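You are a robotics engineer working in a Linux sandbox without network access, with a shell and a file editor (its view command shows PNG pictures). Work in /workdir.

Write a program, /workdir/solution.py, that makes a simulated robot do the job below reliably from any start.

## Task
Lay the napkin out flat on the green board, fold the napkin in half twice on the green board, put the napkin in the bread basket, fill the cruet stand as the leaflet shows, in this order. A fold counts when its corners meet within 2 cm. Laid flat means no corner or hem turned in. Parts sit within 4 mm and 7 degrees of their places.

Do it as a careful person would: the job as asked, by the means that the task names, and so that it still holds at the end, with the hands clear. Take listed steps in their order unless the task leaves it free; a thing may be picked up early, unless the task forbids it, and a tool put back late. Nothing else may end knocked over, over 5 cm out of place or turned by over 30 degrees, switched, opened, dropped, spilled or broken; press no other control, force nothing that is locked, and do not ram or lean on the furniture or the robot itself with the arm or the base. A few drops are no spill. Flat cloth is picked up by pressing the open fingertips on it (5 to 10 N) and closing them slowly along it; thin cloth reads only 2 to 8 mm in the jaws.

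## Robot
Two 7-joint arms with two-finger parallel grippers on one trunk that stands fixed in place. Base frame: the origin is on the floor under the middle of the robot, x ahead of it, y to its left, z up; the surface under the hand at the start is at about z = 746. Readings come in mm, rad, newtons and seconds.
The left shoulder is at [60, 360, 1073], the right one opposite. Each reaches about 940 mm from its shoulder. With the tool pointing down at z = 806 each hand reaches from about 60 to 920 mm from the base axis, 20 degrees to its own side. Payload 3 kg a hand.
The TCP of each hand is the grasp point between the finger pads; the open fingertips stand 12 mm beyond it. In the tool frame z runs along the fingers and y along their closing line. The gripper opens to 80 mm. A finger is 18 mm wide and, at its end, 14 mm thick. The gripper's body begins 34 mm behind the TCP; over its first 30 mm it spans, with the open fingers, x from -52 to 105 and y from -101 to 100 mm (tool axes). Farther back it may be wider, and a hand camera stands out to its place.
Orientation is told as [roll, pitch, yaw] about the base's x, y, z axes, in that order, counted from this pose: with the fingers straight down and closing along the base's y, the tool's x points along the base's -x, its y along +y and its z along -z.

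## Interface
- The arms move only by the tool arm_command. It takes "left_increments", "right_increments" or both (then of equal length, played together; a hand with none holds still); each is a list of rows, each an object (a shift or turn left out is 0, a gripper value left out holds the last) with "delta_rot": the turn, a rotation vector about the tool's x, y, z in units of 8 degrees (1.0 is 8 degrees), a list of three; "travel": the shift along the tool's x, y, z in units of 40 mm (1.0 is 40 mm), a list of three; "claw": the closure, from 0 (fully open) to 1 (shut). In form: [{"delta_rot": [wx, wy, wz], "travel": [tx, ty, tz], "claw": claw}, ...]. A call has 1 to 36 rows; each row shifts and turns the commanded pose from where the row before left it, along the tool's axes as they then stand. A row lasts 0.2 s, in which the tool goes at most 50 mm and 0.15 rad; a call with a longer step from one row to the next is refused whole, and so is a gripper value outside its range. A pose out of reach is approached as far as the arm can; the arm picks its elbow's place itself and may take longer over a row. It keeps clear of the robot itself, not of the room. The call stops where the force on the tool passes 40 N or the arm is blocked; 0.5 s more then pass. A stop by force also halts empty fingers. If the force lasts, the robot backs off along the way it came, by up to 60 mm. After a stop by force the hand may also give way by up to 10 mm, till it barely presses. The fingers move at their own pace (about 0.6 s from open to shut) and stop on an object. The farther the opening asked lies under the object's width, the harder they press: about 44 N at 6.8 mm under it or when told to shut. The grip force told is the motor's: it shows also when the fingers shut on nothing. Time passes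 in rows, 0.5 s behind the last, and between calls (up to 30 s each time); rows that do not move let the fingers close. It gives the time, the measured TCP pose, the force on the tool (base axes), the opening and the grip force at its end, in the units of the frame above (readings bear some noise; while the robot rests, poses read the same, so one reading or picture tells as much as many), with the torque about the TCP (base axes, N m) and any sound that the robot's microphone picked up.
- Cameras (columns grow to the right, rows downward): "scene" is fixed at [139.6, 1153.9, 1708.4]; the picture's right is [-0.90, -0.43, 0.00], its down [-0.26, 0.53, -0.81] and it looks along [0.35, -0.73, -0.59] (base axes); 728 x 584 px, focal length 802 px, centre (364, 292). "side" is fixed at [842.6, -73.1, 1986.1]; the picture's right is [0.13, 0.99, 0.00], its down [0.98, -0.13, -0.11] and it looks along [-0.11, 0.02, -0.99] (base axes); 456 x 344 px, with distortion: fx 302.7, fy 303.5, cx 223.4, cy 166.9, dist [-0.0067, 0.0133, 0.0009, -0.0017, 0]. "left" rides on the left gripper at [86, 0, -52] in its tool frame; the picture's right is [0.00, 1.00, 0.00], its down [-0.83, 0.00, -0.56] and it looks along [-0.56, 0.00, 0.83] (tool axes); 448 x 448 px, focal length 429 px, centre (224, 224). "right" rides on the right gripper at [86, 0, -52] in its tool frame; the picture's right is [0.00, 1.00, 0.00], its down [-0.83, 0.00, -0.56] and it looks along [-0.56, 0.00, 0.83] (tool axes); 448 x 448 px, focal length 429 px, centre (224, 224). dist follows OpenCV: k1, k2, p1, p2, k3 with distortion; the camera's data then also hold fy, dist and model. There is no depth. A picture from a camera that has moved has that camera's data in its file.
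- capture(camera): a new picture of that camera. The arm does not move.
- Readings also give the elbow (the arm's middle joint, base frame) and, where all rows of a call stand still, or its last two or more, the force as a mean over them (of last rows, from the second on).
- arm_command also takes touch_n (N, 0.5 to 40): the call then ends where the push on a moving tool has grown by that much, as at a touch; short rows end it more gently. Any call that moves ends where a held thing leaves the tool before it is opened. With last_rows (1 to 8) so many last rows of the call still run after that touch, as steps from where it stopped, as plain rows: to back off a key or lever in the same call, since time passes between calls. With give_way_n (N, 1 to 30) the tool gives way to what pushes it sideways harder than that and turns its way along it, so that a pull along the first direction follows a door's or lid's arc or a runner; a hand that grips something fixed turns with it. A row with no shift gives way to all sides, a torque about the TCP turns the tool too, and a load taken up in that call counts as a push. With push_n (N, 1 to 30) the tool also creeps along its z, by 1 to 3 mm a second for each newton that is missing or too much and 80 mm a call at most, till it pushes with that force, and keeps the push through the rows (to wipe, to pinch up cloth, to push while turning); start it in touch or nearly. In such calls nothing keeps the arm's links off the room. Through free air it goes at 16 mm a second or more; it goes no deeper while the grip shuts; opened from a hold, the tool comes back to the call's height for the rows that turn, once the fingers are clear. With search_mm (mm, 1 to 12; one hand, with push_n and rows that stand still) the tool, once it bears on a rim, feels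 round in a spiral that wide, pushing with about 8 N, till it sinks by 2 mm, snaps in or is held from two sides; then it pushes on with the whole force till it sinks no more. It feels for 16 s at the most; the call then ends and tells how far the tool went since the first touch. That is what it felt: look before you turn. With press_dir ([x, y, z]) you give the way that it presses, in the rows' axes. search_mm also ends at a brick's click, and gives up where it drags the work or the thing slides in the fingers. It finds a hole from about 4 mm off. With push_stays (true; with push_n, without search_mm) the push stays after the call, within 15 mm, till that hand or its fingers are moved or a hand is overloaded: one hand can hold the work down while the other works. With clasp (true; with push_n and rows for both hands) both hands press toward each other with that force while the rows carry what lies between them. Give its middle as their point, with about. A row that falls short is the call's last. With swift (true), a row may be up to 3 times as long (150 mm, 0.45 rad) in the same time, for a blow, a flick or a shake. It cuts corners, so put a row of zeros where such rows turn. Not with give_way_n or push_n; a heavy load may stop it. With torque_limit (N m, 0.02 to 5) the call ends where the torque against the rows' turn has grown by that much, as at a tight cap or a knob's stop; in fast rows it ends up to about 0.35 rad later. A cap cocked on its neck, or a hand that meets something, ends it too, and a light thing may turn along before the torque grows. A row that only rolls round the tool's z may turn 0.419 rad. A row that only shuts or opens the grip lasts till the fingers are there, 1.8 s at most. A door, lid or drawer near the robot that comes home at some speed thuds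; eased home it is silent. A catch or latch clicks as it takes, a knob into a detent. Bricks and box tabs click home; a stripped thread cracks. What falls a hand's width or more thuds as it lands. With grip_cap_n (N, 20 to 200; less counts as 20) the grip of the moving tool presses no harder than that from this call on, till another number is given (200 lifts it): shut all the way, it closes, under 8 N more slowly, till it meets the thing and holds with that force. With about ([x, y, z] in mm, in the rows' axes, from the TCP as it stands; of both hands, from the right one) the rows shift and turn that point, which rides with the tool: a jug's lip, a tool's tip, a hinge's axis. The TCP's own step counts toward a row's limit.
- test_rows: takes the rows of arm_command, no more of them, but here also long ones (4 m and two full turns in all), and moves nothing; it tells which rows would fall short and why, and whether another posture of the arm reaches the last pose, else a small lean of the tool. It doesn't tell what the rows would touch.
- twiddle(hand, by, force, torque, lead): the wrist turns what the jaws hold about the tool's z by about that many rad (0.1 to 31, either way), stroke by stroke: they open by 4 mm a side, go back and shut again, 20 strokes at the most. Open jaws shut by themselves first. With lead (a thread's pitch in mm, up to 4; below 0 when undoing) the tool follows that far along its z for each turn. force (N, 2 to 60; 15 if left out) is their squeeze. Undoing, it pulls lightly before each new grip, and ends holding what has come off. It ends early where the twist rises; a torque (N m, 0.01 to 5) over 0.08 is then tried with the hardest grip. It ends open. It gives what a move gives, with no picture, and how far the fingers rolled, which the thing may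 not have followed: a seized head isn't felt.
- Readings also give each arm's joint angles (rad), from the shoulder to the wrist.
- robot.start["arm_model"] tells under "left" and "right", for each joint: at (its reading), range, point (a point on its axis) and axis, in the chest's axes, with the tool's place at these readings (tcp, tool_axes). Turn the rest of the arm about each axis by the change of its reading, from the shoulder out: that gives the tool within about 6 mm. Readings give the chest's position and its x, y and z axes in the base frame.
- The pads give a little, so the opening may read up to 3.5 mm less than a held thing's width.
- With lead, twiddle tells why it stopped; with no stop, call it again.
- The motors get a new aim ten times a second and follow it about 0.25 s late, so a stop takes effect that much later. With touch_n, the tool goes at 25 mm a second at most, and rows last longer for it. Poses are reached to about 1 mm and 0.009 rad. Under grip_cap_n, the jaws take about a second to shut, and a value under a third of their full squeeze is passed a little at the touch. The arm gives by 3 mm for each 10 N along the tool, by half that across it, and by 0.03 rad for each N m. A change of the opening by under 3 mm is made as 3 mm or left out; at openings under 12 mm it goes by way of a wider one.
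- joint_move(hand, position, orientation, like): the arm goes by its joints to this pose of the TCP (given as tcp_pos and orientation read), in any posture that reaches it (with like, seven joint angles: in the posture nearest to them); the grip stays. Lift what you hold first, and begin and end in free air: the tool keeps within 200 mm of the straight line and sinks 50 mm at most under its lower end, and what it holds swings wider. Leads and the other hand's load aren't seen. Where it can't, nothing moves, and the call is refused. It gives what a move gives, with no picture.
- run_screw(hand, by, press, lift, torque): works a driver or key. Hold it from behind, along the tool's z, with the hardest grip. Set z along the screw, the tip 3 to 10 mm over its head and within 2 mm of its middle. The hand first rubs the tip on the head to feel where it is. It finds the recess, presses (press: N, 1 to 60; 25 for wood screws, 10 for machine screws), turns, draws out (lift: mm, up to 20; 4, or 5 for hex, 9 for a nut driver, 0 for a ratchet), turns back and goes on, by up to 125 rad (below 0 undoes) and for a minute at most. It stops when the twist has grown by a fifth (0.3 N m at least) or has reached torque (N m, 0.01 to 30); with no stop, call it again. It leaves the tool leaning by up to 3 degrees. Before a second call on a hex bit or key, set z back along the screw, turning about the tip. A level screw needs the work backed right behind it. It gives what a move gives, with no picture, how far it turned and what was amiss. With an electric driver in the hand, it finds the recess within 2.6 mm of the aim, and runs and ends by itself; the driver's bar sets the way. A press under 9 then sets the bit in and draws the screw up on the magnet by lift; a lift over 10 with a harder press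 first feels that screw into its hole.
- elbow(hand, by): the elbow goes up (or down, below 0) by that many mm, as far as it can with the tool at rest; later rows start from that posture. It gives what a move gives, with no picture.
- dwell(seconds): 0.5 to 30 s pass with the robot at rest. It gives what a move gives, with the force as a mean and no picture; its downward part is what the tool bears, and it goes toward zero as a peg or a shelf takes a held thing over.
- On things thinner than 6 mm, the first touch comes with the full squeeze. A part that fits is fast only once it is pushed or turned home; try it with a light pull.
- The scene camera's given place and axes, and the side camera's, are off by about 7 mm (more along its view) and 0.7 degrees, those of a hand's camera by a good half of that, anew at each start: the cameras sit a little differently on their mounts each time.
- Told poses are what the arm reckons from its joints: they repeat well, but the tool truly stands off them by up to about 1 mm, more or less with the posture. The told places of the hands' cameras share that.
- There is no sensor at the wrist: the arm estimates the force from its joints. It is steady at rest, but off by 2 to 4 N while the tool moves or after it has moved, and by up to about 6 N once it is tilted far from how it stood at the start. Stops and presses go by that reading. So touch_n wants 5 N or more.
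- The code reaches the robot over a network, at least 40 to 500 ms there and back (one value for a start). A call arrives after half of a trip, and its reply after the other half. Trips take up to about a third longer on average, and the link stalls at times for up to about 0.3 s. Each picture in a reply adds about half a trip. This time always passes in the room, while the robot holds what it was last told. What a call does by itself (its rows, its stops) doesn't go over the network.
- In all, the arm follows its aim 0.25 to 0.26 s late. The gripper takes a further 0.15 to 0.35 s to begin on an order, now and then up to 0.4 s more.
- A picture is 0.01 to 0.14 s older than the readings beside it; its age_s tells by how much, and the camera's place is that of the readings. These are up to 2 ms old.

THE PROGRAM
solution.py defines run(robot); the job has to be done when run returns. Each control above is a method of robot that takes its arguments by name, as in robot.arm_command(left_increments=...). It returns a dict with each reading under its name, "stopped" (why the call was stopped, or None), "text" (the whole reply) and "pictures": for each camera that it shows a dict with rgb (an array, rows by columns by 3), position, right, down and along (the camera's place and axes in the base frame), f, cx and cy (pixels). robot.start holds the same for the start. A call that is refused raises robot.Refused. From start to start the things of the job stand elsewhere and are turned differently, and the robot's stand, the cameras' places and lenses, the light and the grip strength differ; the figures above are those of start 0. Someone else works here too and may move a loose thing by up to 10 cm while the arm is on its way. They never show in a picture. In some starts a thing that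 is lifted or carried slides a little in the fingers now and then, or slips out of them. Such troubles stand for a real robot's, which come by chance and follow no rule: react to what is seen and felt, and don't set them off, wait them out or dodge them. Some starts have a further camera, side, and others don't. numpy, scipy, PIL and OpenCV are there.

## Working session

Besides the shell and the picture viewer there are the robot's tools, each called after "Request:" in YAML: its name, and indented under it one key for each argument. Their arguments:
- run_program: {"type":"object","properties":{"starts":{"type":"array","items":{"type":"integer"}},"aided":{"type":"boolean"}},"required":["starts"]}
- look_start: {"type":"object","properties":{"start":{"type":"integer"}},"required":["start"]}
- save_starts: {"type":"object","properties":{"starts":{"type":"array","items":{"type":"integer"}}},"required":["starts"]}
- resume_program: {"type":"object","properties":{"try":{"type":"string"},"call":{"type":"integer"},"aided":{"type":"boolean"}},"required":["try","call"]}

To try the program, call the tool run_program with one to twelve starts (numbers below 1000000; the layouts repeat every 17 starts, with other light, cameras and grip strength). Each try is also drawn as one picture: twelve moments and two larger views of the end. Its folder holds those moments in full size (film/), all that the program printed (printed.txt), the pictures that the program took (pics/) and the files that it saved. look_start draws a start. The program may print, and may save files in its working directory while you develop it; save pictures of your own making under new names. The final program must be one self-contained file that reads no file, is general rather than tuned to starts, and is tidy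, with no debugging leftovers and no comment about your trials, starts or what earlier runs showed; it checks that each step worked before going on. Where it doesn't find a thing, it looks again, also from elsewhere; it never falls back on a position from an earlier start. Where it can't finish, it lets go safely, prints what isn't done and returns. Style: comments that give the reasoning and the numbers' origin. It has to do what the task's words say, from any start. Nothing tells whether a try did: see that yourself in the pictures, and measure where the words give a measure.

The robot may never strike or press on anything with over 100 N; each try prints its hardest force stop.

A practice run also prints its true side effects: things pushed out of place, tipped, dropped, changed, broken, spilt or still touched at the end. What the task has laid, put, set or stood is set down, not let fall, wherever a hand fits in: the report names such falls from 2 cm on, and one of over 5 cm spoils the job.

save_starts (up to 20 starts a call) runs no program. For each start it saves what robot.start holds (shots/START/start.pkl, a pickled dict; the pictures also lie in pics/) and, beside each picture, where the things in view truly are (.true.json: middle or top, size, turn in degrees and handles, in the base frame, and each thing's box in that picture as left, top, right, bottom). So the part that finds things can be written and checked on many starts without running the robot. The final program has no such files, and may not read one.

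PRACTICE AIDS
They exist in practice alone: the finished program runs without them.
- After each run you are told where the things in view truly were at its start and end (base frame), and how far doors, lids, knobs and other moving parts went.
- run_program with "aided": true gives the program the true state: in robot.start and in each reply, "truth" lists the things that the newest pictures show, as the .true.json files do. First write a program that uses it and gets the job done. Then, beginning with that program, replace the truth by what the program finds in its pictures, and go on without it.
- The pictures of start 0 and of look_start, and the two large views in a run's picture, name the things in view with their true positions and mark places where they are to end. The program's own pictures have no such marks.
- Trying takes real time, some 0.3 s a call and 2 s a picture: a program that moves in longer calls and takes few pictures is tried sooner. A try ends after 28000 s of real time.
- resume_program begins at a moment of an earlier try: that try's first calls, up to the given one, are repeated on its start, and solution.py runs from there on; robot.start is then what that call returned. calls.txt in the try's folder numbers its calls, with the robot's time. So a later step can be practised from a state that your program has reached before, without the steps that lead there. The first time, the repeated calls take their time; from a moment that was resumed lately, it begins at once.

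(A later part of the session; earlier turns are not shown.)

```bash
cd /workdir && cat src/g_handle.py src/z_main.py
```

```text
# ----------------------------------------------------------------------------- handling the napkin

PINCH_OPENING = 46.0    # a shorter span of flat cloth does not buckle: the fingers just slide over it
FINGERTIP = 13.5        # the TCP's height when the fingertips rest on one layer
PATIENCE = 3000.0       # seconds for the napkin, which is some seven times what it needs if all goes well
OVERHANG = 17.0         # of a hem over the table's edge: enough for the pads, and not drooping out of their reach


def backed(p, distance):
    """The pose drawn back along its own fingers."""
    return p - np.r_[axes(p)[:, 2] * distance, 0, 0, 0]


def reaching(hand, p):
    """The pose, leaning as far as it takes to bring the wrist neither too far from the shoulder nor too near."""
    p = p.copy()
    while -999 < reach_left(hand, p) < 15 and norm(p[4:]) < 60:
        away = p[:2] - SHOULDER[hand][:2]
        p[4:] += 3 * unit(away) * (1 if norm(away) > 450 else -1)
    return p


def by_tip(xy, z, yaw, lean, way, opening):
    """The pose that has the end of one finger's pad at a point, with the other finger toward `way`."""
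    p = pose((0, 0), 0, yaw, lean)
    _, across, along = axes(p).T
    p[:3] = np.r_[xy, z] + across * np.sign(across[:2] @ way) * opening / 2 - along * 12
    return p


class Hold:
    """How a hand holds a hem by its faces: closing along `way`, with its camera outward.

    Leaning about the closing line leaves the pads as they are; a positive `aside` draws the wrist away from the shoulder.
    That spares the elbow, and the wrist, which bends back by only 33 degrees, when the hand is almost before its shoulder."""

    def __init__(self, hand, way, edge):
        self.way, self.edge, self.yaw, self.aside = way, edge, bearing(way) - 90 * OUTWARD[hand], 0.0
        self.aside = min((20 - reach_left(hand, self.at(edge, BOARD_Z, 35, 79))) / 2.2, 20)
        if edge[1] * OUTWARD[hand] > 160:
            self.aside = max(self.aside, (edge[1] * OUTWARD[hand] - 130) / 10)

    def at(self, xy, z, tilt, opening=0, wider=0.0):
        """The pose with the near fingertip at a point."""
        tip = Rotation.from_rotvec(np.r_[self.way[1], -self.way[0], 0] * tilt, degrees=True).as_matrix()
        p = pose_from(np.zeros(3), tip @ axes(pose((0, 0), 0, self.yaw, heading(self.yaw) * (wider - self.aside))), self.yaw)
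        return by_tip(xy, z + abs(self.aside) / 6, p[3], p[4:], self.way, opening)


class Cloth:
    """Seeing the napkin, taking it, letting it go, smoothing it and sliding it.

    A pinch from above leaves a lasting crease and a long tail. So it serves only to pick the heap up;
    to be laid or folded, a hem is slid a little over the table's front edge and taken by its faces."""

    def __init__(self, worker):
        self.worker, self.board = worker, worker.board
        self.missed = []                                # where pinches have just failed
        self.cramped = 0                                # how often an arm has fallen short at the table's edge
        self.in_vain = dict.fromkeys(HANDS, 0)          # how often in a row a hand has shut on nothing there
        self.place = self.board.world((-80, -350))      # where to look for the napkin first

    def see(self):
        """The napkin from above. It is searched for if it is not where it was left."""
        worker = self.worker
        self.let_go()
        if worker.now["time"] > PATIENCE:
            raise GiveUp("the napkin takes too long")
        worker.go({"left": REST["left"]})
        for spot in [self.place, *self.board.world([(0, 0), (-80, -350), (200, -360), (-200, -100), (200, 0)])]:
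            napkin = None
            with contextlib.suppress(GiveUp):
                for _ in range(3):
                    # The fingers cover the picture's near corners, so the napkin is kept toward its far side.
                    napkin = Napkin(worker.look("right", on_level(spot - (70, 0), BOARD_Z), 550, 180), self.board)
                    snap(napkin)
                    if napkin.area:
                        self.place = (napkin.outline.min(0) + napkin.outline.max(0)) / 2
                    if not len(napkin.cut):
                        break
                    spot = self.place + 35 * unit(napkin.cut.mean(0) - self.place) * (norm(self.place - spot) < 45)
            if napkin and napkin.area:
                return napkin
        raise GiveUp("the napkin is not to be seen")

    def feasible(self, hand, poses, opening):
        """Within reach, clear of the room, and not so far across that the forearm would bar the other arm."""
        good = (reach_left(hand, poses) > 10) & (poses[:, 1] * OUTWARD[hand] > -230)
        if good.any():
            good[good] = self.worker.clearance(poses[good], opening) > 6
        return good

    def level(self, xy, way, opening):
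        """Whether both fingertips stand on one level, behind the table's edge."""
        tips = [xy + way * side * (opening / 2 + 12) for side in (1, -1)]
        return self.overhang(tips).max() < -3 and len(set(map(self.worker.surface, tips))) == 1

    def press_on(self, poses, opening, gap=3):
        """Set the fingertips on the cloth and let them settle evenly. A strong push would overshoot on its way in."""
        worker = self.worker
        stopped = (worker.go({h: backed(p, 60) for h, p in poses.items()}, opening) or
                   worker.move({h: backed(p, gap) for h, p in poses.items()}, 15) or
                   worker.grip(poses, [opening] * (8 + gap // 2), push_n=6, give_way_n=1, grip_cap_n=20))
        if stopped:
            debug("press stopped", stopped[:70], poses)
            self.back_off(poses)
        return not stopped

    def back_off(self, hands):
        self.worker.move({h: backed(self.worker.aim[h], 55) for h in hands}, 20)

    def pinch(self, napkin, by_hem):
        """Press the right hand's open fingertips on the cloth and close them along it: along a hem, or well inside.

        Returns whether it was on a hem."""
        worker, plans = self.worker, []
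        opening = PINCH_OPENING + 10 * min(len(self.missed), 3)
        for rank, (xy, inward) in enumerate(napkin.hem_spots() if by_hem else []):
            plans += [(10 * rank + 15 * abs(turns) - 300, xy, wrap(inward - 60) + 60 + 180 * turns) for turns in (0, 1, -1)]
        depth = napkin.depth[::10, ::10]
        inner = depth > min(40, depth.max() - 10)
        for xy, deep in zip(napkin.plan.xy[::10, ::10][inner], depth[inner]):
            cost = norm(xy - (500, -250)) / 20 - min(deep, 70)
            plans += [(cost + abs(wrap(yaw - 90 - 90 * len(self.missed), 180)) / 30, xy, yaw) for yaw in (0, 45, 90, 135)]
        for _, xy, yaw in sorted(plans, key=lambda plan: plan[0] + sum(100 * (norm(plan[1] - spot) < 25) for spot in self.missed)):
            p = reaching("right", pose(xy, worker.surface(xy) + FINGERTIP, yaw))
            if self.level(xy, heading(yaw + 90), opening) and self.feasible("right", p[None], opening)[0]:
                break
        else:
            raise GiveUp("the napkin lies out of reach")
        if self.press_on({"right": p}, opening, gap=14):
            # A stop halts the jaws where they are, and half shut they would read as if they held something.
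            if worker.grip(["right"], [opening] * 2 + list(np.linspace(opening, 0, 13)[1:]) + [0] * 2, push_n=10):
                worker.grip(["right"], [0] * 5)
            worker.held.add("right")
            debug("pinch", p, napkin.plan.at(napkin.depth, xy[None]), worker.width("right"))
            self.carry([{"right": raised(worker.aim["right"], 50)}], 12)
        self.missed = [] if worker.held else self.missed + [xy]
        return by_hem and napkin.gap_to_outline(xy) < 35

    def play(self, stations, step=30.0):
        """Carry the cloth through a list of poses if that way is clear."""
        clear = self.worker.passable({h: [station[h] for station in stations] for h in stations[0]}, 0)
        if not clear:
            debug("play no clear way", stations)
        return clear and self.carry(stations, step)

    def carry(self, stations, step):
        """Move the holding hands through a list of poses. False if one was stopped or has lost the cloth."""
        worker = self.worker
        stopped = worker.move({h: [station[h] for station in stations] for h in stations[0]}, step)
        lost = {hand for hand in worker.held if not 0.5 < worker.width(hand) < 25}
        worker.held -= lost
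        if stopped or lost:
            debug("play", str(stopped)[:60], lost, {h: worker.at(h) for h in stations[0]})
        return not stopped and not lost

    def release(self):
        """Open the hands, which are low over the table, and lift them off the cloth."""
        worker, hands = self.worker, sorted(self.worker.held)
        if hands:
            worker.grip(hands, [10, 20, 30, 40, 50, 50, 50])
            worker.held.clear()
            worker.move({h: reaching(h, raised(worker.aim[h], 60)) for h in hands}, 20)

    def let_go(self):
        """Set down anyhow whatever is still held: near the board's middle or, if there is no way there, straight below."""
        worker = self.worker
        if len(worker.held) == 1:
            worker.go({other_hand(hand): REST[other_hand(hand)] for hand in worker.held})
        if worker.held:
            apart = 125 * (len(worker.held) - 1)
            down = {h: reaching(h, pose(self.board.world((-60, OUTWARD[h] * apart - 40)), BOARD_Z + 40, -90 * OUTWARD[h])) for h in worker.held}
            if worker.route(down, 50) is None:
                down = {h: raised(worker.aim[h], min(0.0, BOARD_Z + 50 - worker.aim[h][2])) for h in down}
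            worker.go(down, step=25)
            self.place = np.mean([worker.aim[h][:2] for h in down], 0)
            self.release()

    def smooth(self, tip, outward):
        """Turn a curled corner out. Tilted, the inner finger holds the cloth while the outer one opens over the flap."""
        worker, plans = self.worker, []
        for hand, half_turns, lean, slant in itertools.product(HANDS, (-1, 0, 1), (0, 10, -10, 20, -20), (0, 12, -12, 24, -24)):
            out = heading(bearing(outward) + slant)
            heel, yaw = tip - out * 44, wrap(bearing(out) - 90, 180) + 180 * half_turns
            path = np.array([by_tip(heel, worker.surface(heel) + high + abs(lean) / 7, yaw, out * tilt + heading(yaw) * lean, out, opening + 28)
                             for high, tilt, opening in ((40, 14, 6), (6, 14, 6), (-0.5, 14, 6), (-0.5, 7, 22), (-0.5, 4, 28), (0, -3, 28))])
            if self.level(heel + out * 28, out, 28) and self.feasible(hand, path, 28).all():
                plans.append((2 * abs(lean) + abs(slant) + abs(yaw + 45 * OUTWARD[hand]) / 10 + 10 * (hand == "left"), hand, path))
        debug("smooth", tip, len(plans), plans and min(plan[0] for plan in plans))
        if plans:
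            _, hand, path = min(plans, key=lambda plan: plan[0])
            if not (worker.go({hand: path[0]}, 6) or worker.move({hand: path[1]}, 12) or
                    worker.move({hand: path[2:]}, 3.5, [6, 6, 22, 28, 28])):
                worker.wait(0.5)
            self.back_off([hand])

    def tracks(self, spots, pivot, goal, turn):
        """The ways of hands that press on the cloth at these spots while it slides, or None if there is no room for them."""
        if len(spots) == 2:
            # Two hands press with shut fingers and keep their cameras away from each other.
            line = wrap(bearing(spots["left"] - spots["right"]) - 90) + 90
            opening, yaws = 0, {"left": [line - 180], "right": [line]}
        else:
            opening, yaws = 80, {"right": [45 - turn / 2 + more for more in (0, 45, -45, 90, -90, 135)]}
        middle, tracks = np.mean(list(spots.values()), 0), {}
        for hand, spot in spots.items():
            for yaw in yaws[hand] if self.board.covers(spot, -10) else []:
                # Where one hand is behind the other, both lean apart to make room for their wrists.
                track = np.array([pose(pivot + (goal - pivot) * part + rotation(turn * part) @ (spot - pivot), BOARD_Z + FINGERTIP + 1,
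                                       yaw + turn * part, rotation(turn * part) @ unit(middle - spot) * (10, 0)) for part in np.linspace(0, 1, 10)])
                if hand not in tracks and self.feasible(hand, track, opening).all():
                    tracks[hand] = track
        return tracks if len(tracks) == len(spots) else None

    def pairs(self, napkin, middle, facing):
        """Spots for both hands on a line across a bearing. The left hand may have to make room for the bottles."""
        for left, slant in itertools.product((115, 90, 60, 30), (0, 25, -25)):
            across = heading(facing + 90 + slant)
            spots = {"left": napkin.inside(middle + across * left, 28), "right": napkin.inside(middle - across * min(230 - left, 135), 28)}
            if norm(spots["left"] - spots["right"]) > 185:
                yield spots

    def slide(self, choices, pivot, goal, turn):
        """Press on the cloth and drag it, so that `pivot` comes to `goal` and it turns round that.

        Each choice is a spot for the right hand or for both; the first one that there is room for is taken."""
        worker = self.worker
        tracks = next(filter(None, (self.tracks(spots, pivot, goal, turn) for spots in choices)), None)
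        debug("slide", pivot, goal, turn, tracks and [track[0][:2] for track in tracks.values()])
        if not tracks or not self.press_on({h: track[0] for h, track in tracks.items()}, 80 * (len(tracks) == 1)):
            return False
        stopped = worker.move({h: track[1:] - track[0] + worker.aim[h] for h, track in tracks.items()}, 12, push_n=8)
        self.back_off(tracks)
        self.place = goal + rotation(turn) @ (self.place - pivot)
        return not stopped

    def centre(self, napkin, goal, turn):
        """Bring the cloth's middle to a goal and turn it. It is drawn by its leading part, since pushed cloth rucks up."""
        middle = napkin.box.centre
        ahead = middle + unit(goal - middle) * min(norm(goal - middle) * 2, 70)
        return (abs(turn) > 8 and self.slide(self.pairs(napkin, ahead, self.board.yaw - turn / 2), middle, goal, turn) or
                self.slide([{"right": napkin.inside(spot, 50)} for spot in np.linspace(ahead, goal, 4)], middle, goal, np.clip(turn, -30, 30)))

    def on_edge(self, u, v):
        return self.board.world((self.worker.table_edge + u, v))

    def overhang(self, xy):
        return self.worker.table_edge - self.board.local(xy)[..., 0]

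    def at_edge(self, holds, *stations):
        """Paths for the near fingertips; a station is its distance behind the edge, its height, the tilt and the opening."""
        return {h: [hold.at(hold.edge + heading(self.board.yaw) * u, TABLE_Z + high, tilt, opening) for u, high, tilt, opening in stations]
                for h, hold in holds.items()}

    def apart(self, poses):
        """The poses moved apart till the hands have the room that they are given on free ways."""
        gap = gap_between_arms(poses["left"], poses["right"]) if len(poses) == 2 else math.inf
        return {h: p + np.r_[heading(self.board.yaw + 90) * OUTWARD[h] * max(0.0, 30 - gap) * 0.6, 0, 0, 0, 0] for h, p in poses.items()}

    def scoop(self, spots, way, thickest, steep=False):
        """Bring the near finger up under the overhanging cloth and close the far one on it. `spots` are the v's.

        Returns each hand's hold, or None if the jaws are empty or read more than `thickest`."""
        worker = self.worker
        holds = {h: Hold(h, way, self.on_edge(0, v)) for h, v in spots.items()}
        # Hands at the two corners of a narrow end must lean apart by 4 degrees each, on the mean.
        close = len(spots) == 2 and spots["left"] - spots["right"] < 200
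        asides = np.maximum([hold.aside for hold in holds.values()], -4 if close else 6 * (self.cramped % 3))
        for hold, aside in zip(holds.values(), asides - (asides.mean() + 4) * close):
            hold.aside = aside
        along = functools.partial(self.at_edge, holds)
        # Close to the robot an upright tool is in line with the forearm, where the wrist may flip; so it comes in tilted.
        # Hands that are far apart are too near their shoulders for that, and tilt as they go down.
        first, then = (22, 22) if close or len(spots) == 1 else (0, 12)
        if worker.go(self.apart({h: path[0] for h, path in along((70, 110, first, 79)).items()}), 79):
            return None
        # The hem droops by up to 18 mm. The tilt keeps the far finger above the cloth; close to the robot
        # there is less room for it, since the gripper's body must stay above the robot's own base, also as it leans aside.
        most = max(abs(hold.aside) for hold in holds.values())
        low, tilt = (-25, 29) if self.on_edge(0, 0)[0] > 290 else (-19.5 + most / 5.5, 21 - most / 14)
        stopped = (worker.move(along((-32, 35, then, 79)), 25) or worker.move(along((-32, low, tilt, 79), (-3.5, low, tilt, 79)), 10) or
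                   worker.move(along((-3, -9, 29, 79), (-3, 6, 29, 79)), 5))
        # Where there is room, and the wrists can bend back that far, a `steep` far finger comes down from above.
        # It drags less of the top layer into the jaws.
        bend = min(math.degrees(worker.now[h + "_joint angles"][5]) for h in spots)
        last = 22 + steep * np.clip(min((self.on_edge(0, 0)[0] - 250) / 4, bend + 35), 0, 20)
        stopped = stopped or worker.move(along((1, 6, last, 0)), 3, [79, 0]) or worker.grip(spots, [0] * 4, grip_cap_n=20)
        debug("scoop", stopped, [worker.width(h) for h in spots], [hold.aside for hold in holds.values()],
              [worker.now[h + "_joint angles"][2:6] for h in spots])
        self.in_vain = {h: (count + 1) * (h in spots and worker.width(h) <= 0.5) for h, count in self.in_vain.items()}
        if not stopped and all(0.5 < worker.width(h) < thickest for h in spots):
            worker.held.update(holds)
            return holds
        self.cramped += "short" in (stopped or "")
        self.leave_edge(holds)
        return None

    def leave_edge(self, holds):
        worker = self.worker
        worker.move(self.at_edge(holds, (-3, 10, 22, 70)), 6, [min(map(worker.width, holds)), 70])
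        worker.held.clear()
        worker.move(self.at_edge(holds, (-30, 16, 20, 70), (-30, 40, 14, 70), (70, 110, 14, 70)), 15)
        worker.move(self.apart({h: worker.aim[h] for h in holds}))


# ----------------------------------------------------------------------------- the job

def withdraw(worker):
    """Open the hands, which hold nothing aloft by now, and take them away from the work."""
    for hand in HANDS:
        with contextlib.suppress(worker.robot.Refused):
            worker.grip([hand], [max(worker.width(hand), 40)] * 3)
            worker.held.discard(hand)
            if worker.go({hand: REST[hand]}):
                worker.move({hand: reaching(hand, raised(worker.aim[hand], 100))}, 20)


def run(robot):
    worker = Worker(robot)
    open_steps = ["the napkin is not folded and in the bread basket", "the cruet stand is not filled"]
    try:
        worker.survey()
        worker.locate_basket()
        worker.feel_table_edge()
        Folder(worker).fold_and_serve()
        del open_steps[0]
        Cruets(worker).fill()
        del open_steps[0]
    except (GiveUp, robot.Refused) as reason:
        print(f"Not done: {'; '.join(open_steps)}. Reason: {reason}")
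    withdraw(worker)
```

```bash
cd /workdir && ls runs/109_start129 | head; head -c 3000 runs/109_start129/calls.txt; wc -l runs/109_start129/calls.txt; cat src/f_napkin.py
```

```text
calls.txt
film
film.png
pics
printed.txt
solution.py
1 3.2 s arm_command
2 9.4 s arm_command
3 9.5 s capture
4 10.5 s arm_command
5 10.5 s capture
6 14.2 s arm_command
7 14.2 s capture
8 17.7 s arm_command
9 17.8 s capture
10 19.8 s arm_command
11 20.1 s capture
12 23.9 s arm_command
13 24.0 s capture
14 28.9 s arm_command
15 34.9 s arm_command
16 34.9 s capture
17 38.6 s arm_command
18 38.6 s capture
19 42.2 s arm_command
20 42.3 s capture
21 44.5 s arm_command
22 44.6 s capture
23 49.0 s arm_command
24 49.9 s elbow
25 50.0 s capture
26 55.4 s arm_command
27 56.4 s elbow
28 62.9 s arm_command
29 62.9 s capture
30 66.8 s arm_command
31 69.4 s arm_command
32 71.8 s arm_command
33 73.4 s arm_command
34 77.2 s arm_command
35 81.6 s arm_command
36 81.7 s capture
37 85.7 s arm_command
38 89.7 s arm_command
39 91.1 s elbow
40 91.1 s capture
41 95.8 s arm_command
42 99.4 s arm_command
43 99.5 s capture
44 103.8 s arm_command
45 105.2 s arm_command
46 108.8 s arm_command
47 112.9 s arm_command
48 114.7 s arm_command
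49 116.3 s arm_command
50 121.8 s arm_command
51 126.4 s arm_command
52 128.0 s arm_command
53 128.1 s capture
54 129.5 s arm_command
55 130.6 s dwell
56 130.7 s capture
57 132.2 s arm_command
58 133.2 s dwell
59 133.3 s capture
60 134.9 s arm_command
61 136.0 s dwell
62 136.1 s capture
63 137.6 s arm_command
64 138.6 s dwell
65 138.7 s capture
66 140.2 s arm_command
67 141.3 s dwell
68 141.3 s capture
69 142.8 s arm_command
70 143.9 s dwell
71 143.9 s capture
72 147.2 s arm_command
73 148.8 s dwell
74 148.8 s capture
75 150.2 s arm_command
76 151.7 s arm_command
77 156.8 s arm_command
78 161.0 s arm_command
79 163.3 s arm_command
80 165.9 s arm_command
81 170.2 s arm_command
82 170.3 s capture
83 171.2 s arm_command
84 172.2 s dwell
85 172.3 s capture
86 173.8 s arm_command
87 174.9 s dwell
88 174.9 s capture
89 176.6 s arm_command
90 177.7 s dwell
91 177.8 s capture
92 179.2 s arm_command
93 180.3 s dwell
94 180.4 s capture
95 181.8 s arm_command
96 182.9 s dwell
97 183.0 s capture
98 184.5 s arm_command
99 185.5 s dwell
100 185.6 s capture
101 187.7 s arm_command
102 189.2 s dwell
103 189.3 s capture
104 190.8 s arm_command
105 192.4 s arm_command
106 198.1 s arm_command
107 202.4 s arm_command
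108 205.5 s arm_command
109 206.7 s dwell
110 212.5 s arm_command
111 219.7 s arm_command
112 220.9 s arm_command
113 224.5 s arm_command
114 225.8 s elbow
115 230.0 s arm_command
116 231.3 s elbow
117 231.4 s capture
118 235.4 s arm_command
119 236.8 s arm_command
120 240.3 s arm_command
121 246.6 s arm_command
122 248.2 s arm_command
123 252.1 s arm_command
124 256.7 s arm_command
125 257.5 s arm_command
126 257.6 s capture
127 259.6 s arm_command
128 260.7 s dwell
129 260.8 s capture
130 262.2 s arm_command
131 263.3 s dwell
132 263.4 s capture
133 264.8 s arm_command
134 265.9 s dwell
135 266.0 s capture
136 267.6 s arm_command
137 268.6 s dwell
138 268.7 s capture
139 270.2 s arm_command
140 271.3 s dwell
141 271.3 s capture
142 273.0 s arm_command
143 274.1 s dwell
144 274.1 s capture
145 278.2 1575 runs/109_start129/calls.txt


# ----------------------------------------------------------------------------- seeing the napkin

SIDE = 334.0            # the napkin is a square of 22 checks and a narrow stripe along each hem
CHECK = 14.7


class Napkin:
    """The cloth as one picture from above shows it."""

    def __init__(self, view, board):
        self.plan = plan = Plan(view, view.locate(view.centre, BOARD_Z), 360, BOARD_Z + 1)
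        self.pink = cv2.GaussianBlur(pinkness(plan.rgb), (0, 0), 0.8)
        on_board = board.covers(plan.xy, -4)
        # Left of the board stand red bottles. White checks are closed over where they look like the table.
        allowed = plan.seen & (board.local(plan.xy)[..., 1] < board.half[1] + 5)
        coloured = opened((self.pink > 0.14) & allowed, 1)
        plain = on_board & (self.pink > -0.25) & allowed
        cloth = opened(np.where(on_board, closed(plain, 2), closed(coloured | plain, 11)), 3)
        labels, count = ndimage.label(cloth)
        reds = np.bincount(labels[cloth & (self.pink > 0.5)], minlength=count + 1)
        self.mask = ndimage.binary_fill_holes(labels == np.argmax(reds)) & (reds.max() > 300)
        self.area = float(self.mask.sum())
        self.cut = plan.xy[self.mask & grown(~plan.seen, 3)]    # where the view ends before the cloth does
        if self.area:
            contour = max(cv2.findContours(self.mask.astype(np.uint8), cv2.RETR_EXTERNAL, cv2.CHAIN_APPROX_NONE)[0], key=len)
            self.outline = contour[:, 0] + plan.origin
            self.box = enclosing_block(self.outline, BOARD_Z)

    def quad(self):
        """Where lines fitted to the outline's four sides meet: far left, near left, near right and far right."""
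        local, lines = self.box.local(self.outline) / self.box.half, []
        for axis, sign in ((1, 1), (0, -1), (1, -1), (0, 1)):
            side = self.outline[(sign * local[:, axis] > 0.6) & (np.abs(local[:, 1 - axis]) < 0.75)]
            if len(side) < 40:
                return self.box.corners()
            dx, dy, x, y = cv2.fitLine(side.astype(np.float32), cv2.DIST_HUBER, 0, 0.01, 0.01).ravel()
            lines.append((-dy, dx, y * dx - x * dy))
        lines = np.array(lines, float)
        return np.array([np.linalg.lstsq(lines[[i - 1, i], :2], lines[[i - 1, i], 2], rcond=None)[0] for i in range(4)])

    def nearest(self, point):
        return self.outline[np.argmin(np.linalg.norm(self.outline - point, axis=1))]

    def depth(self):
        return ndimage.distance_transform_edt(self.mask)

    def inside(self, point, margin):
        """The nearest place that has cloth all round it for that far, or for as far as there is any."""
        places = self.plan.xy[self.depth >= min(margin, self.depth.max())]
        return places[np.argmin(np.linalg.norm(places - point, axis=1))]

    def edge(self, facing):
        """The left and the right end of what lies within 15 mm of a ruler that is pushed against the cloth along a bearing."""
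        ahead, aside = (self.outline @ rotation(facing)).T
        touching = aside[ahead < ahead.min() + 15]
        return np.array([[ahead.min(), touching.max()], [ahead.min(), touching.min()]]) @ rotation(facing).T

    def like_hem(self, points, ways):
        """From 0 to 1: how much of the pattern inside these outline points is that of flat checks which run along `ways`."""
        along, inward = np.meshgrid(np.arange(-28, 29, 2.0), np.arange(4, 33, 2.0))
        values = self.plan.at(self.pink, points[:, None] + along.reshape(-1, 1) * ways[:, None] + inward.reshape(-1, 1) * (ways @ rotation(90))[:, None])
        values -= values.mean(1, keepdims=True)
        waves = [2 * np.abs(np.mean(values * np.exp(1j * math.pi / CHECK * axis.ravel()), 1)) ** 2 for axis in (along, inward)]
        return 2 * np.sqrt(waves[0] * waves[1]) / (values.var(1) + 1e-6)

    def hem_spots(self):
        """Places just inside a flat hem, each with the bearing into the cloth. Those farthest from a corner come first."""
        ring = self.outline[::4].astype(float)
        ways = np.roll(ring, -6, 0) - np.roll(ring, 6, 0)
        ways /= np.linalg.norm(ways, axis=1, keepdims=True) + 1e-9
        hem = ndimage.uniform_filter1d(self.like_hem(ring, ways), 5, mode="wrap") > 0.5
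        square = np.sum((np.roll(ways, -7, 0) @ rotation(-90)) * np.roll(ways, 7, 0), 1) > 0.93
        spots = []
        for first in np.nonzero(hem & ~np.roll(hem, 1))[0]:
            run = (np.arange(np.argmin(np.roll(hem, -first))) + first) % len(ring)
            # A flat hem ends 25 mm beyond such a run: squarely at a corner, or else in a ridge, where it may still be taken.
            before, after = square.take(first - np.arange(9), mode="wrap").any(), square.take(run[-1] + np.arange(9), mode="wrap").any()
            run, onward = (run, 1) if before else (run[::-1], -1)
            far = np.linalg.norm(ring[run] - ring[run[0]], axis=1)
            wish = far[-1] / 2 if before == after else np.clip(far[-1] + 4, 64, SIDE / 2 - 20)
            i = np.argmin(np.abs(far - wish))
            inward = ways[run[max(i - 2, 0)]] @ rotation(90)
            if far[-1] > (25 if before == after else 10):
                spots.append((far[i], ring[run[i]] + rotation(bearing(inward)) @ (21, onward * (wish - far[i])), bearing(inward)))
        return [spot[1:] for spot in sorted(spots, key=lambda spot: -spot[0])]

    def gap_to_outline(self, points):
        return np.linalg.norm(np.asarray(points)[..., None, :] - self.outline, axis=-1).min(-1)

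    def sides(self):
        """The lengths of the quad's left, near, right and far side."""
        return np.linalg.norm(self.quad - np.roll(self.quad, -1, 0), axis=1)

    def dents(self):
        """How far the outline stays from each of the quad's corners, and from its sides at the worst place."""
        along = np.linspace(self.quad, np.roll(self.quad, 1, 0), 12)[2:-2]
        return self.gap_to_outline(self.quad), self.gap_to_outline(along).max()

    def unevenness(self, near=(0, 0), within=math.inf):
        """The worst local stretch of the checks inside the quad, or near a place. A flap that lies on top breaks their even run."""
        along = np.stack(np.meshgrid(*[np.arange(7, side - 7, 2.0) for side in (self.sides()[::2].mean(), self.sides()[1::2].mean())]))
        s, t = (along / (along.max((1, 2), keepdims=True) + 8))[..., None]
        a, b, c, d = self.quad
        points = (a + (b - a) * s) * (1 - t) + (d + (c - d) * s) * t
        values = self.plan.at(self.pink, points)
        values -= ndimage.gaussian_filter(values, 8)
        waves = ndimage.gaussian_filter(values * np.exp(-1j * math.pi / CHECK * along), (0, 5, 5), mode="constant")[:, 4:-4, 4:-4]
        slips = [np.angle(shifted / waves[:, 1:, 1:]) for shifted in (waves[:, :-1, 1:], waves[:, 1:, :-1])]
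        return np.hypot(*slips)[:, np.linalg.norm(points[5:-4, 5:-4] - near, axis=-1) < within].max(initial=0) / 2 * CHECK / math.pi

    def lies_open(self):
        """No hem is turned in, which would shorten two sides by at least a check."""
        return self.area > 0.94 * SIDE ** 2 and self.sides().min() > SIDE - 11 and self.dents()[1] < 12
```

```bash
cd /workdir && for d in $(ls -d runs/10[0-9]_* runs/9[5-9]_*); do s=${d##*start}; if [ $((s % 17)) -eq 10 ]; then echo "== $d"; grep -c scoop $d/printed.txt; grep scoop $d/printed.txt | cut -c1-220 | head -20; fi; done; cat dev/exp.sh; cat dev/w1.py; cat dev/w3.py
```

```text
== runs/100_start78
0
== runs/103_start112
0
== runs/106_start78
0
== runs/107_start112
0
== runs/109_start129
0
#!/bin/bash
# usage: dev/exp.sh file.py  -> solution.py = sources + debug helpers + experiment
cd /workdir; cat src/[a-y]_*.py dev/dbg.py "$@" > solution.py; python3 -m py_compile solution.py
LIMIT=1050
class Late(Exception): pass
def run(robot):
    robot=Logged(robot,0); ROBOT.append(robot); A=Worker(robot); old=A.picture; limit=[LIMIT]
    def picture(h):
        if A.now['time']>limit[0]: raise Late()
        return old(h)
    A.picture=picture
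    A.survey(); debug('MOUNTS',{h:m for h,m in A.mounts.items()},A.board.centre,A.board.yaw)
    A.locate_basket(); A.feel_table_edge(); C=Folder(A)
    pickle.dump((A.mounts,A.board.centre,A.board.yaw,A.basket.centre,A.basket.yaw,A.table_edge),open('cal.pkl','wb'))
    try:
        C.fold_and_serve(); debug('SERVED',A.now['time'],'#%d'%robot.n)
    except (GiveUp,Late) as e:
        debug('GIVEUP',repr(e))
    limit[0]=1500
    try:
        Cruets(A).fill(); debug('FILLED',A.now['time'])
    except (GiveUp,Late) as e: debug('GIVEUP',repr(e)); return
    withdraw(A); debug('END',truly())
LIMIT=500
class Late(Exception): pass
def run(robot):
    robot,A=known(robot); C=Folder(A); old=C.see; scan=C.scan
    def see():
        N=old()
        if A.now['time']>LIMIT+60*(N.area<0.55*SIDE**2 and N.dents()[1]<12): raise Late()
        return N
    def scan2(h):
        if A.now['time']>LIMIT: raise Late()
        return scan(h)
    C.see=see; C.scan=scan2
    try: C.fold_and_serve(); debug('SERVED',A.now['time'])
    except (GiveUp,Late) as e: debug('GIVEUP',repr(e))ls: cannot access 'runs/9[5-9]_*': No such file or directory
```

```bash
cd /workdir && cat runs/109_start129/printed.txt | head -30; ls runs/109_start129/pics | wc -l; ls runs/109_start129/pics | sed -n 1,10p; cat dev/sheet.py; cat src/h_spread.py
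```

```text
574
000_left.json
000_left.png
000_right.json
000_right.png
000_scene.json
000_scene.png
000_side.json
000_side.png
004_right.json
004_right.png
import sys,json,glob,numpy as np,cv2,re,os
sys.path.insert(0,'dev'); import solution_109 as S
from tile import tile
from PIL import Image
def pic(f):
    p=json.load(open(f[:-4]+'.json')); p['rgb']=np.array(Image.open(f).convert('RGB')); return p
def looks(d):
    """(call number, time, file) of the napkin looks"""
    calls=[l.split() for l in open(d+'/calls.txt') if l[0].isdigit()]
    caps=[(int(c[0]),float(c[1])) for c in calls if c[3]=='capture']
    fs=sorted([f for f in glob.glob(d+'/pics/*.png') if not os.path.basename(f).startswith('000')],key=lambda f:int(os.path.basename(f).split('_')[0]))
    out=[]
    for k,f in enumerate(fs):
        j=json.load(open(f[:-4]+'.json'))
        if 'right' in f and j['along'][2]<-0.93 and j['position'][2]>1268 and caps[min(k,len(caps)-1)][1]>90: out.append((*caps[min(k,len(caps)-1)],f))
    return out
if __name__=='__main__':
    d='runs/'+sys.argv[1]; L=looks(d); a,b=(int(x) for x in sys.argv[4:6]) if len(sys.argv)>4 else (0,999)
    ims=[];names=[]
    for n,t,f in L[a:b]:
        v=S.View(pic(f),opening=80); P=S.Plan(v,v.locate(v.centre,746)+(40,0),250,747)
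        ims.append(np.clip(P.rgb*1.15,0,255).astype(np.uint8)[...,::-1].copy()); names.append('#%d %ds'%(n,t))
    print(len(L)); cv2.imwrite('view/a.png',tile(ims,int(sys.argv[2]),int(sys.argv[3]),names))


# ----------------------------------------------------------------------------- laying the napkin flat

HEM_HANG, CORNER_HANG = 290.0, 398.0        # how far the napkin hangs down at least, when held at a hem and at a corner
LEVEL = 82.0                                # the lean of a hand that takes the hanging cloth from the side
# The way of the hands as they lay the cloth, as distance from its end and height. The lower hem touches the board
# while they already move along it, and is dragged for 4 cm, so that it is drawn out and not tucked under.
LAYING = ((385, 390), (365, 335), (350, 310), (295, 273), (95, 73), (32, 12), (0, 0))
ROUNDS = 30
CURLED, TURNED_IN = 11.0, 15.0      # how far a corner's outline stays back: up to 10 mm when flat, 17 mm and more when tucked


class Spreader(Cloth):
    """Hung from any point, the napkin's lowest tip is a corner. Hung from a corner and from a point of a far hem,
    it can be laid down with one whole hem free. Hung from that hem and laid down again, it lies flat."""

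    def __init__(self, worker):
        super().__init__(worker)
        self.backgrounds = {}

    def at_posts(self, holder):
        """One hand above the station, and the other one's camera looking up at it from the side."""
        taker = other_hand(holder)
        return {holder: pose(STATION, HANG_Z, -150 * OUTWARD[holder]),
                taker: camera_pose(on_level(STATION, 1020), 345, -90 * OUTWARD[taker], 104)}

    def sight(self, taker, yaw):
        view = self.worker.picture(taker)
        debug("   true", yaw, ROBOT[0].n, (truth(ROBOT[0].last, "napkin") or {}).get("own_corners"))
        return view, hanging_outline(view, self.backgrounds[taker]), yaw

    def scan(self, holder):
        """Turn the hanging cloth before the other hand's camera. Returns its shape, or None."""
        worker, taker, posts, sights = self.worker, other_hand(holder), self.at_posts(holder), []
        if worker.go({taker: posts[taker]}, 80) or not self.carry([{holder: posts[holder]}], 30):
            debug("scan no way")
            return None
        view, outline, _ = self.sight(taker, 0)
        if not outline.any() and worker.width(holder) < 1.2:
            return None
        # A short hang is let down till its tip is before the camera.
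        lowest = at_station(view)[outline, 2].min(initial=1130)
        for yaw in np.linspace(-150, -10, 6) * OUTWARD[holder]:
            if not self.carry([{holder: pose(STATION, HANG_Z - max(0, lowest - 985), yaw)}], 25):
                return None
            worker.wait(0.5)
            sights.append(self.sight(taker, yaw))
        drape = Drape(sights)
        return drape if len(drape.points) > 1000 else None

    def catch(self, holder, drape, lowest, above):
        """Turn the cloth's lowest tip, or else a high and narrow fold, toward the other hand, and close that on it."""
        worker, taker, plans = self.worker, other_hand(holder), []
        for way in range(0, 360, 10):
            point, thick = drape.bite(way, lowest, above)
            for swing in (0, 20, -20):
                approach = swing - 90 * OUTWARD[taker]
                yaw = wrap(approach - way + 80 * OUTWARD[holder]) - 80 * OUTWARD[holder]
                if abs(yaw + 80 * OUTWARD[holder]) < 125:
                    plans.append((thick + abs(swing) / 4 - 1.8 * point[2] * (not lowest), yaw, approach, point, thick))
        _, yaw, approach, point, thick = min(plans, key=lambda plan: plan[0])
        if not self.carry([{holder: pose(STATION, worker.aim[holder][2], yaw)}], 25):
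            return False
        worker.wait(1.0)
        lag = drape.lag(*self.sight(taker, yaw))
        target = drape.turned(point, yaw + lag)
        p = pose(target, target[2], approach, heading(approach) * LEVEL)
        debug("catch", lowest, "hang", worker.aim[holder][2] - drape.tip()[2], "yaw", yaw, approach, lag, target, thick)
        if worker.move({taker: backed(p, 70)}, opening=80) or worker.move({taker: p}, 15):
            return False
        worker.grip([taker], [60, 40, 20, 0, 0, 0], grip_cap_n=20)
        debug("  width", worker.width(taker))
        if 0.5 < worker.width(taker) < 25:
            worker.held.add(taker)
            return True
        worker.move({taker: backed(p, 120)}, 20, 80)
        return False

    def swing(self, holder, angles, abreast):
        """Stations that raise the taker and bring the holder round it to its own side, by angles from straight above.

        For the hands to end abreast, the taker makes room and comes upright on the way."""
        worker, taker, side = self.worker, other_hand(holder), OUTWARD[holder]
        high, low = worker.aim[holder], worker.aim[taker]
        length, stations = norm(high[:3] - low[:3]) - 22, []
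        for angle in angles:
            up, out = heading(angle) * length
            part = angle / angles[-1]
            xy = low[:2] + (STATION - (0, side * length / 2 * abreast) - low[:2]) * part
            yaw = low[3] + (90 * side - low[3]) * part
            p = pose(xy, min(HANG_Z - max(up, 0), low[2] + (HANG_Z - low[2]) * angle / 80), yaw, heading(yaw) * LEVEL * (min(1, 2.5 * (1 - part)) if abreast else 1))
            stations.append({taker: p, holder: pose(xy + (0, side * out), p[2] + up, high[3] - (90 * side + high[3]) * part * abreast)})
        return stations

    def open_in_air(self, napkin, by_hem):
        """Hang the cloth up by a hem and its lowest tip, or else hand it over till it hangs from a corner, and take a
        fold of a far hem. Then lay it down with both hands."""
        worker, holder, self.in_vain = self.worker, "right", dict.fromkeys(HANDS, 0)
        by_hem = self.pinch(napkin, by_hem)
        lifted = raised(worker.aim[holder], 330)
        lifted[0] = max(lifted[0], 440)     # higher up the hand must keep this far from its shoulder
        if not worker.held or not self.play([{holder: reaching(holder, lifted)}, {holder: pose(STATION, HANG_Z, 150)}], 40):
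            return
        self.place = STATION
        for turns_left in range(4, -1, -1):
            drape = self.scan(holder)
            hang = worker.aim[holder][2] - drape.tip()[2] if drape else 0
            if hang < 130:
                return
            # Folded cloth ends in several tips; taken by less, the lowest one may come alone.
            # Creased cloth hangs shorter, so less is asked for each time.
            by_corner = hang >= CORNER_HANG - 8 * (4 - turns_left)
            if not self.catch(holder, drape, not by_corner, 22 if turns_left > 2 else 12):
                continue
            by_hem &= hang > HEM_HANG and not by_corner
            if by_hem or by_corner or not turns_left:
                span = norm(worker.aim["left"][:3] - worker.aim["right"][:3]) - 8
                # A line from a hem to a far corner is 30 degrees off square to that hem; held so, the cloth hangs flat.
                if self.play(self.swing(holder, (20, 45, 68, 90, 120)[:4 + by_hem], True)):
                    self.lay(span * math.cos(math.radians(30 * by_hem)), -1, span / 2 * by_hem)
                return
            self.play(self.swing(holder, (20, 45, 70, 95, 125), False))
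            if len(worker.held) < 2:
                return
            worker.grip([holder], [20, 40, 60, 80])
            worker.held.remove(holder)
            holder = other_hand(holder)

    def lay(self, span, cloth_side, lower=0.0):
        """Draw the hanging cloth down over the board, so that it lies beyond the hands (1) or before them (-1).

        A right hand that is `lower` comes down sooner and stays there."""
        worker, way, short = self.worker, heading(self.board.yaw) * cloth_side, {"left": 0.0, "right": lower}
        # The left hand keeps off the bottles, the right one off the basket.
        for u in range(122, 0, -10) if cloth_side < 0 else [-168]:
            ends = {h: self.board.world((u, min(-20, 92 - span / 2) + OUTWARD[h] * span / 2)) for h in HANDS}
            # At the end the fingers lean toward the cloth, so that it leaves them flat.
            stations = [{h: reaching(h, pose(ends[h] + way * max(far, short[h]), BOARD_Z + 28 + max(high - short[h], 0), worker.aim[h][3],
                                             way * 20 * (high - short[h] < 70 or high < 100))) for h in HANDS} for far, high in LAYING]
            if worker.clearance(np.array([station["right"] for station in stations]), 50, [worker.basket]).min() > 10:
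                break
        else:
            return
        self.place = (ends["left"] + ends["right"]) / 2 + way * 150
        debug("lay", span, cloth_side, stations[-1])
        if self.play(stations[:1]):
            worker.wait(0.7)
            if self.play(stations[1:], 22):
                self.release()

    def slide_hem(self, napkin, hem, turn, goal):
        """Bring a hem's middle to a goal and turn it, with the hands on the cloth behind it."""
        facing = self.board.yaw - turn
        return self.slide(self.pairs(napkin, hem + heading(facing) * 95, facing), hem, goal, turn)

    def free_hem(self, napkin):
        """The edge that is most likely a whole hem, as its length and two points near its ends; or None."""
        def worth(turn):
            left, right = napkin.edge(self.board.yaw + turn)
            points = np.array([napkin.nearest(point) for point in np.linspace(left, right, 9)[2:-2]])
            return norm(left - right) + 70 * napkin.like_hem(points, np.tile(unit(left - right), (5, 1))).mean() - abs(turn) / 4
        left, right = napkin.edge(self.board.yaw + max(range(-110, 111, 2), key=worth))
        inset = unit(right - left) * 32
        spots = napkin.nearest(left + inset), napkin.nearest(right - inset)
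        return (norm(right - left), *spots) if norm(spots[0] - spots[1]) > 185 else None

    def lay_again(self, napkin, left, right, cloth_side):
        """Take an edge at two points, let the cloth hang from it and lay it down anew. False if it had to be moved first."""
        # An end that has lagged behind in the slide is sent farther the next time.
        left, right = (end + unit(left - right) @ rotation(90) * 10 * self.in_vain[h] for h, end in zip(HANDS, (left, right)))
        span, turn = norm(left - right), wrap(self.board.yaw + 90 - bearing(left - right))
        v = min(90 - span / 2, max(-self.board.centre[1], -90))
        if abs(turn) > 45 or not self.slide_hem(napkin, (left + right) / 2, turn, self.on_edge(-OVERHANG - 1, v)):
            self.centre(napkin, self.board.world((-25, -30)), turn)
            return False
        if holds := self.scoop({h: v + OUTWARD[h] * span / 2 for h in HANDS}, heading(self.board.yaw), 17):
            lift = self.at_edge(holds, (10, 50, 20, 0), (70, 180, 15, 0))
            if self.carry([{h: lift[h][i] for h in HANDS} for i in range(2)], 20):
                self.lay(span - 3, cloth_side)
        return True

    def learn_backgrounds(self):
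        for holder in HANDS:
            taker = other_hand(holder)
            if taker not in self.backgrounds:
                posts = self.at_posts(holder)
                if self.worker.go({taker: posts[taker]}, 80) or self.worker.go({holder: posts[holder]}):
                    raise GiveUp("the hands do not get to where the napkin is to hang")
                self.backgrounds[taker] = self.worker.picture(taker)

    def lay_flat(self, folded):
        """Open the napkin, turn curled corners out and see that all of it lies on the board.

        A pinch would take both layers of a `folded` one at its hem."""
        board, smoothed, side = self.board, 0, 0
        hung, patience = 2 * folded, 0
        self.learn_backgrounds()
        for _ in range(ROUNDS):
            napkin = self.see()
            spread, middle, goal = napkin.area / SIDE ** 2, napkin.box.centre, board.world((-10, -20))
            debug("t", self.worker.now["time"], "area", spread, (napkin.sides(), napkin.dents()) if spread > 0.8 else "")
            if napkin.lies_open():
                dents = napkin.dents()[0]
                if (not board.covers(napkin.quad, 2).all() or board.local(middle)[1] > 5) and norm(goal - middle) > 12:
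                    self.centre(napkin, goal, board.yaw - napkin.box.yaw)
                    continue
                if dents.max() > (CURLED, TURNED_IN, math.inf)[smoothed]:
                    for corner in napkin.quad[dents > CURLED]:
                        self.smooth(napkin.nearest(corner), unit(corner - middle))
                    smoothed += 1
                    continue
                if dents.max() < TURNED_IN and board.covers(napkin.quad, 8).all():
                    return napkin
            # Cloth that shows little more than half of its area lies double; it is given one turn, straight from the air.
            smoothed, least = 0, 0.47 if side == 0 and hung > 2 * folded else 0.58
            hem = self.free_hem(napkin) if spread > least and patience < (7 if spread > 0.87 else 4) else None
            debug("hem", hem, side, patience)
            if hem is None:
                self.open_in_air(napkin, hung % 3 < 2)
                hung, patience, side = hung + 1, 0, 0
            elif self.overhang(napkin.outline).max() > 3:
                self.centre(napkin, middle + heading(board.yaw) * 60, 0)
                patience += 0.5
            else:
                # An edge that is not a whole hem, or has been tried, goes to the far side, which brings the other one near.
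                wish = 1 if hem[0] > SIDE - 25 and side != 1 else -1
                laid = self.lay_again(napkin, *hem[1:], wish)
                side, patience = (wish, patience + 1) if laid else (side, patience + 0.75)
        raise GiveUp("the napkin does not lie flat")
```

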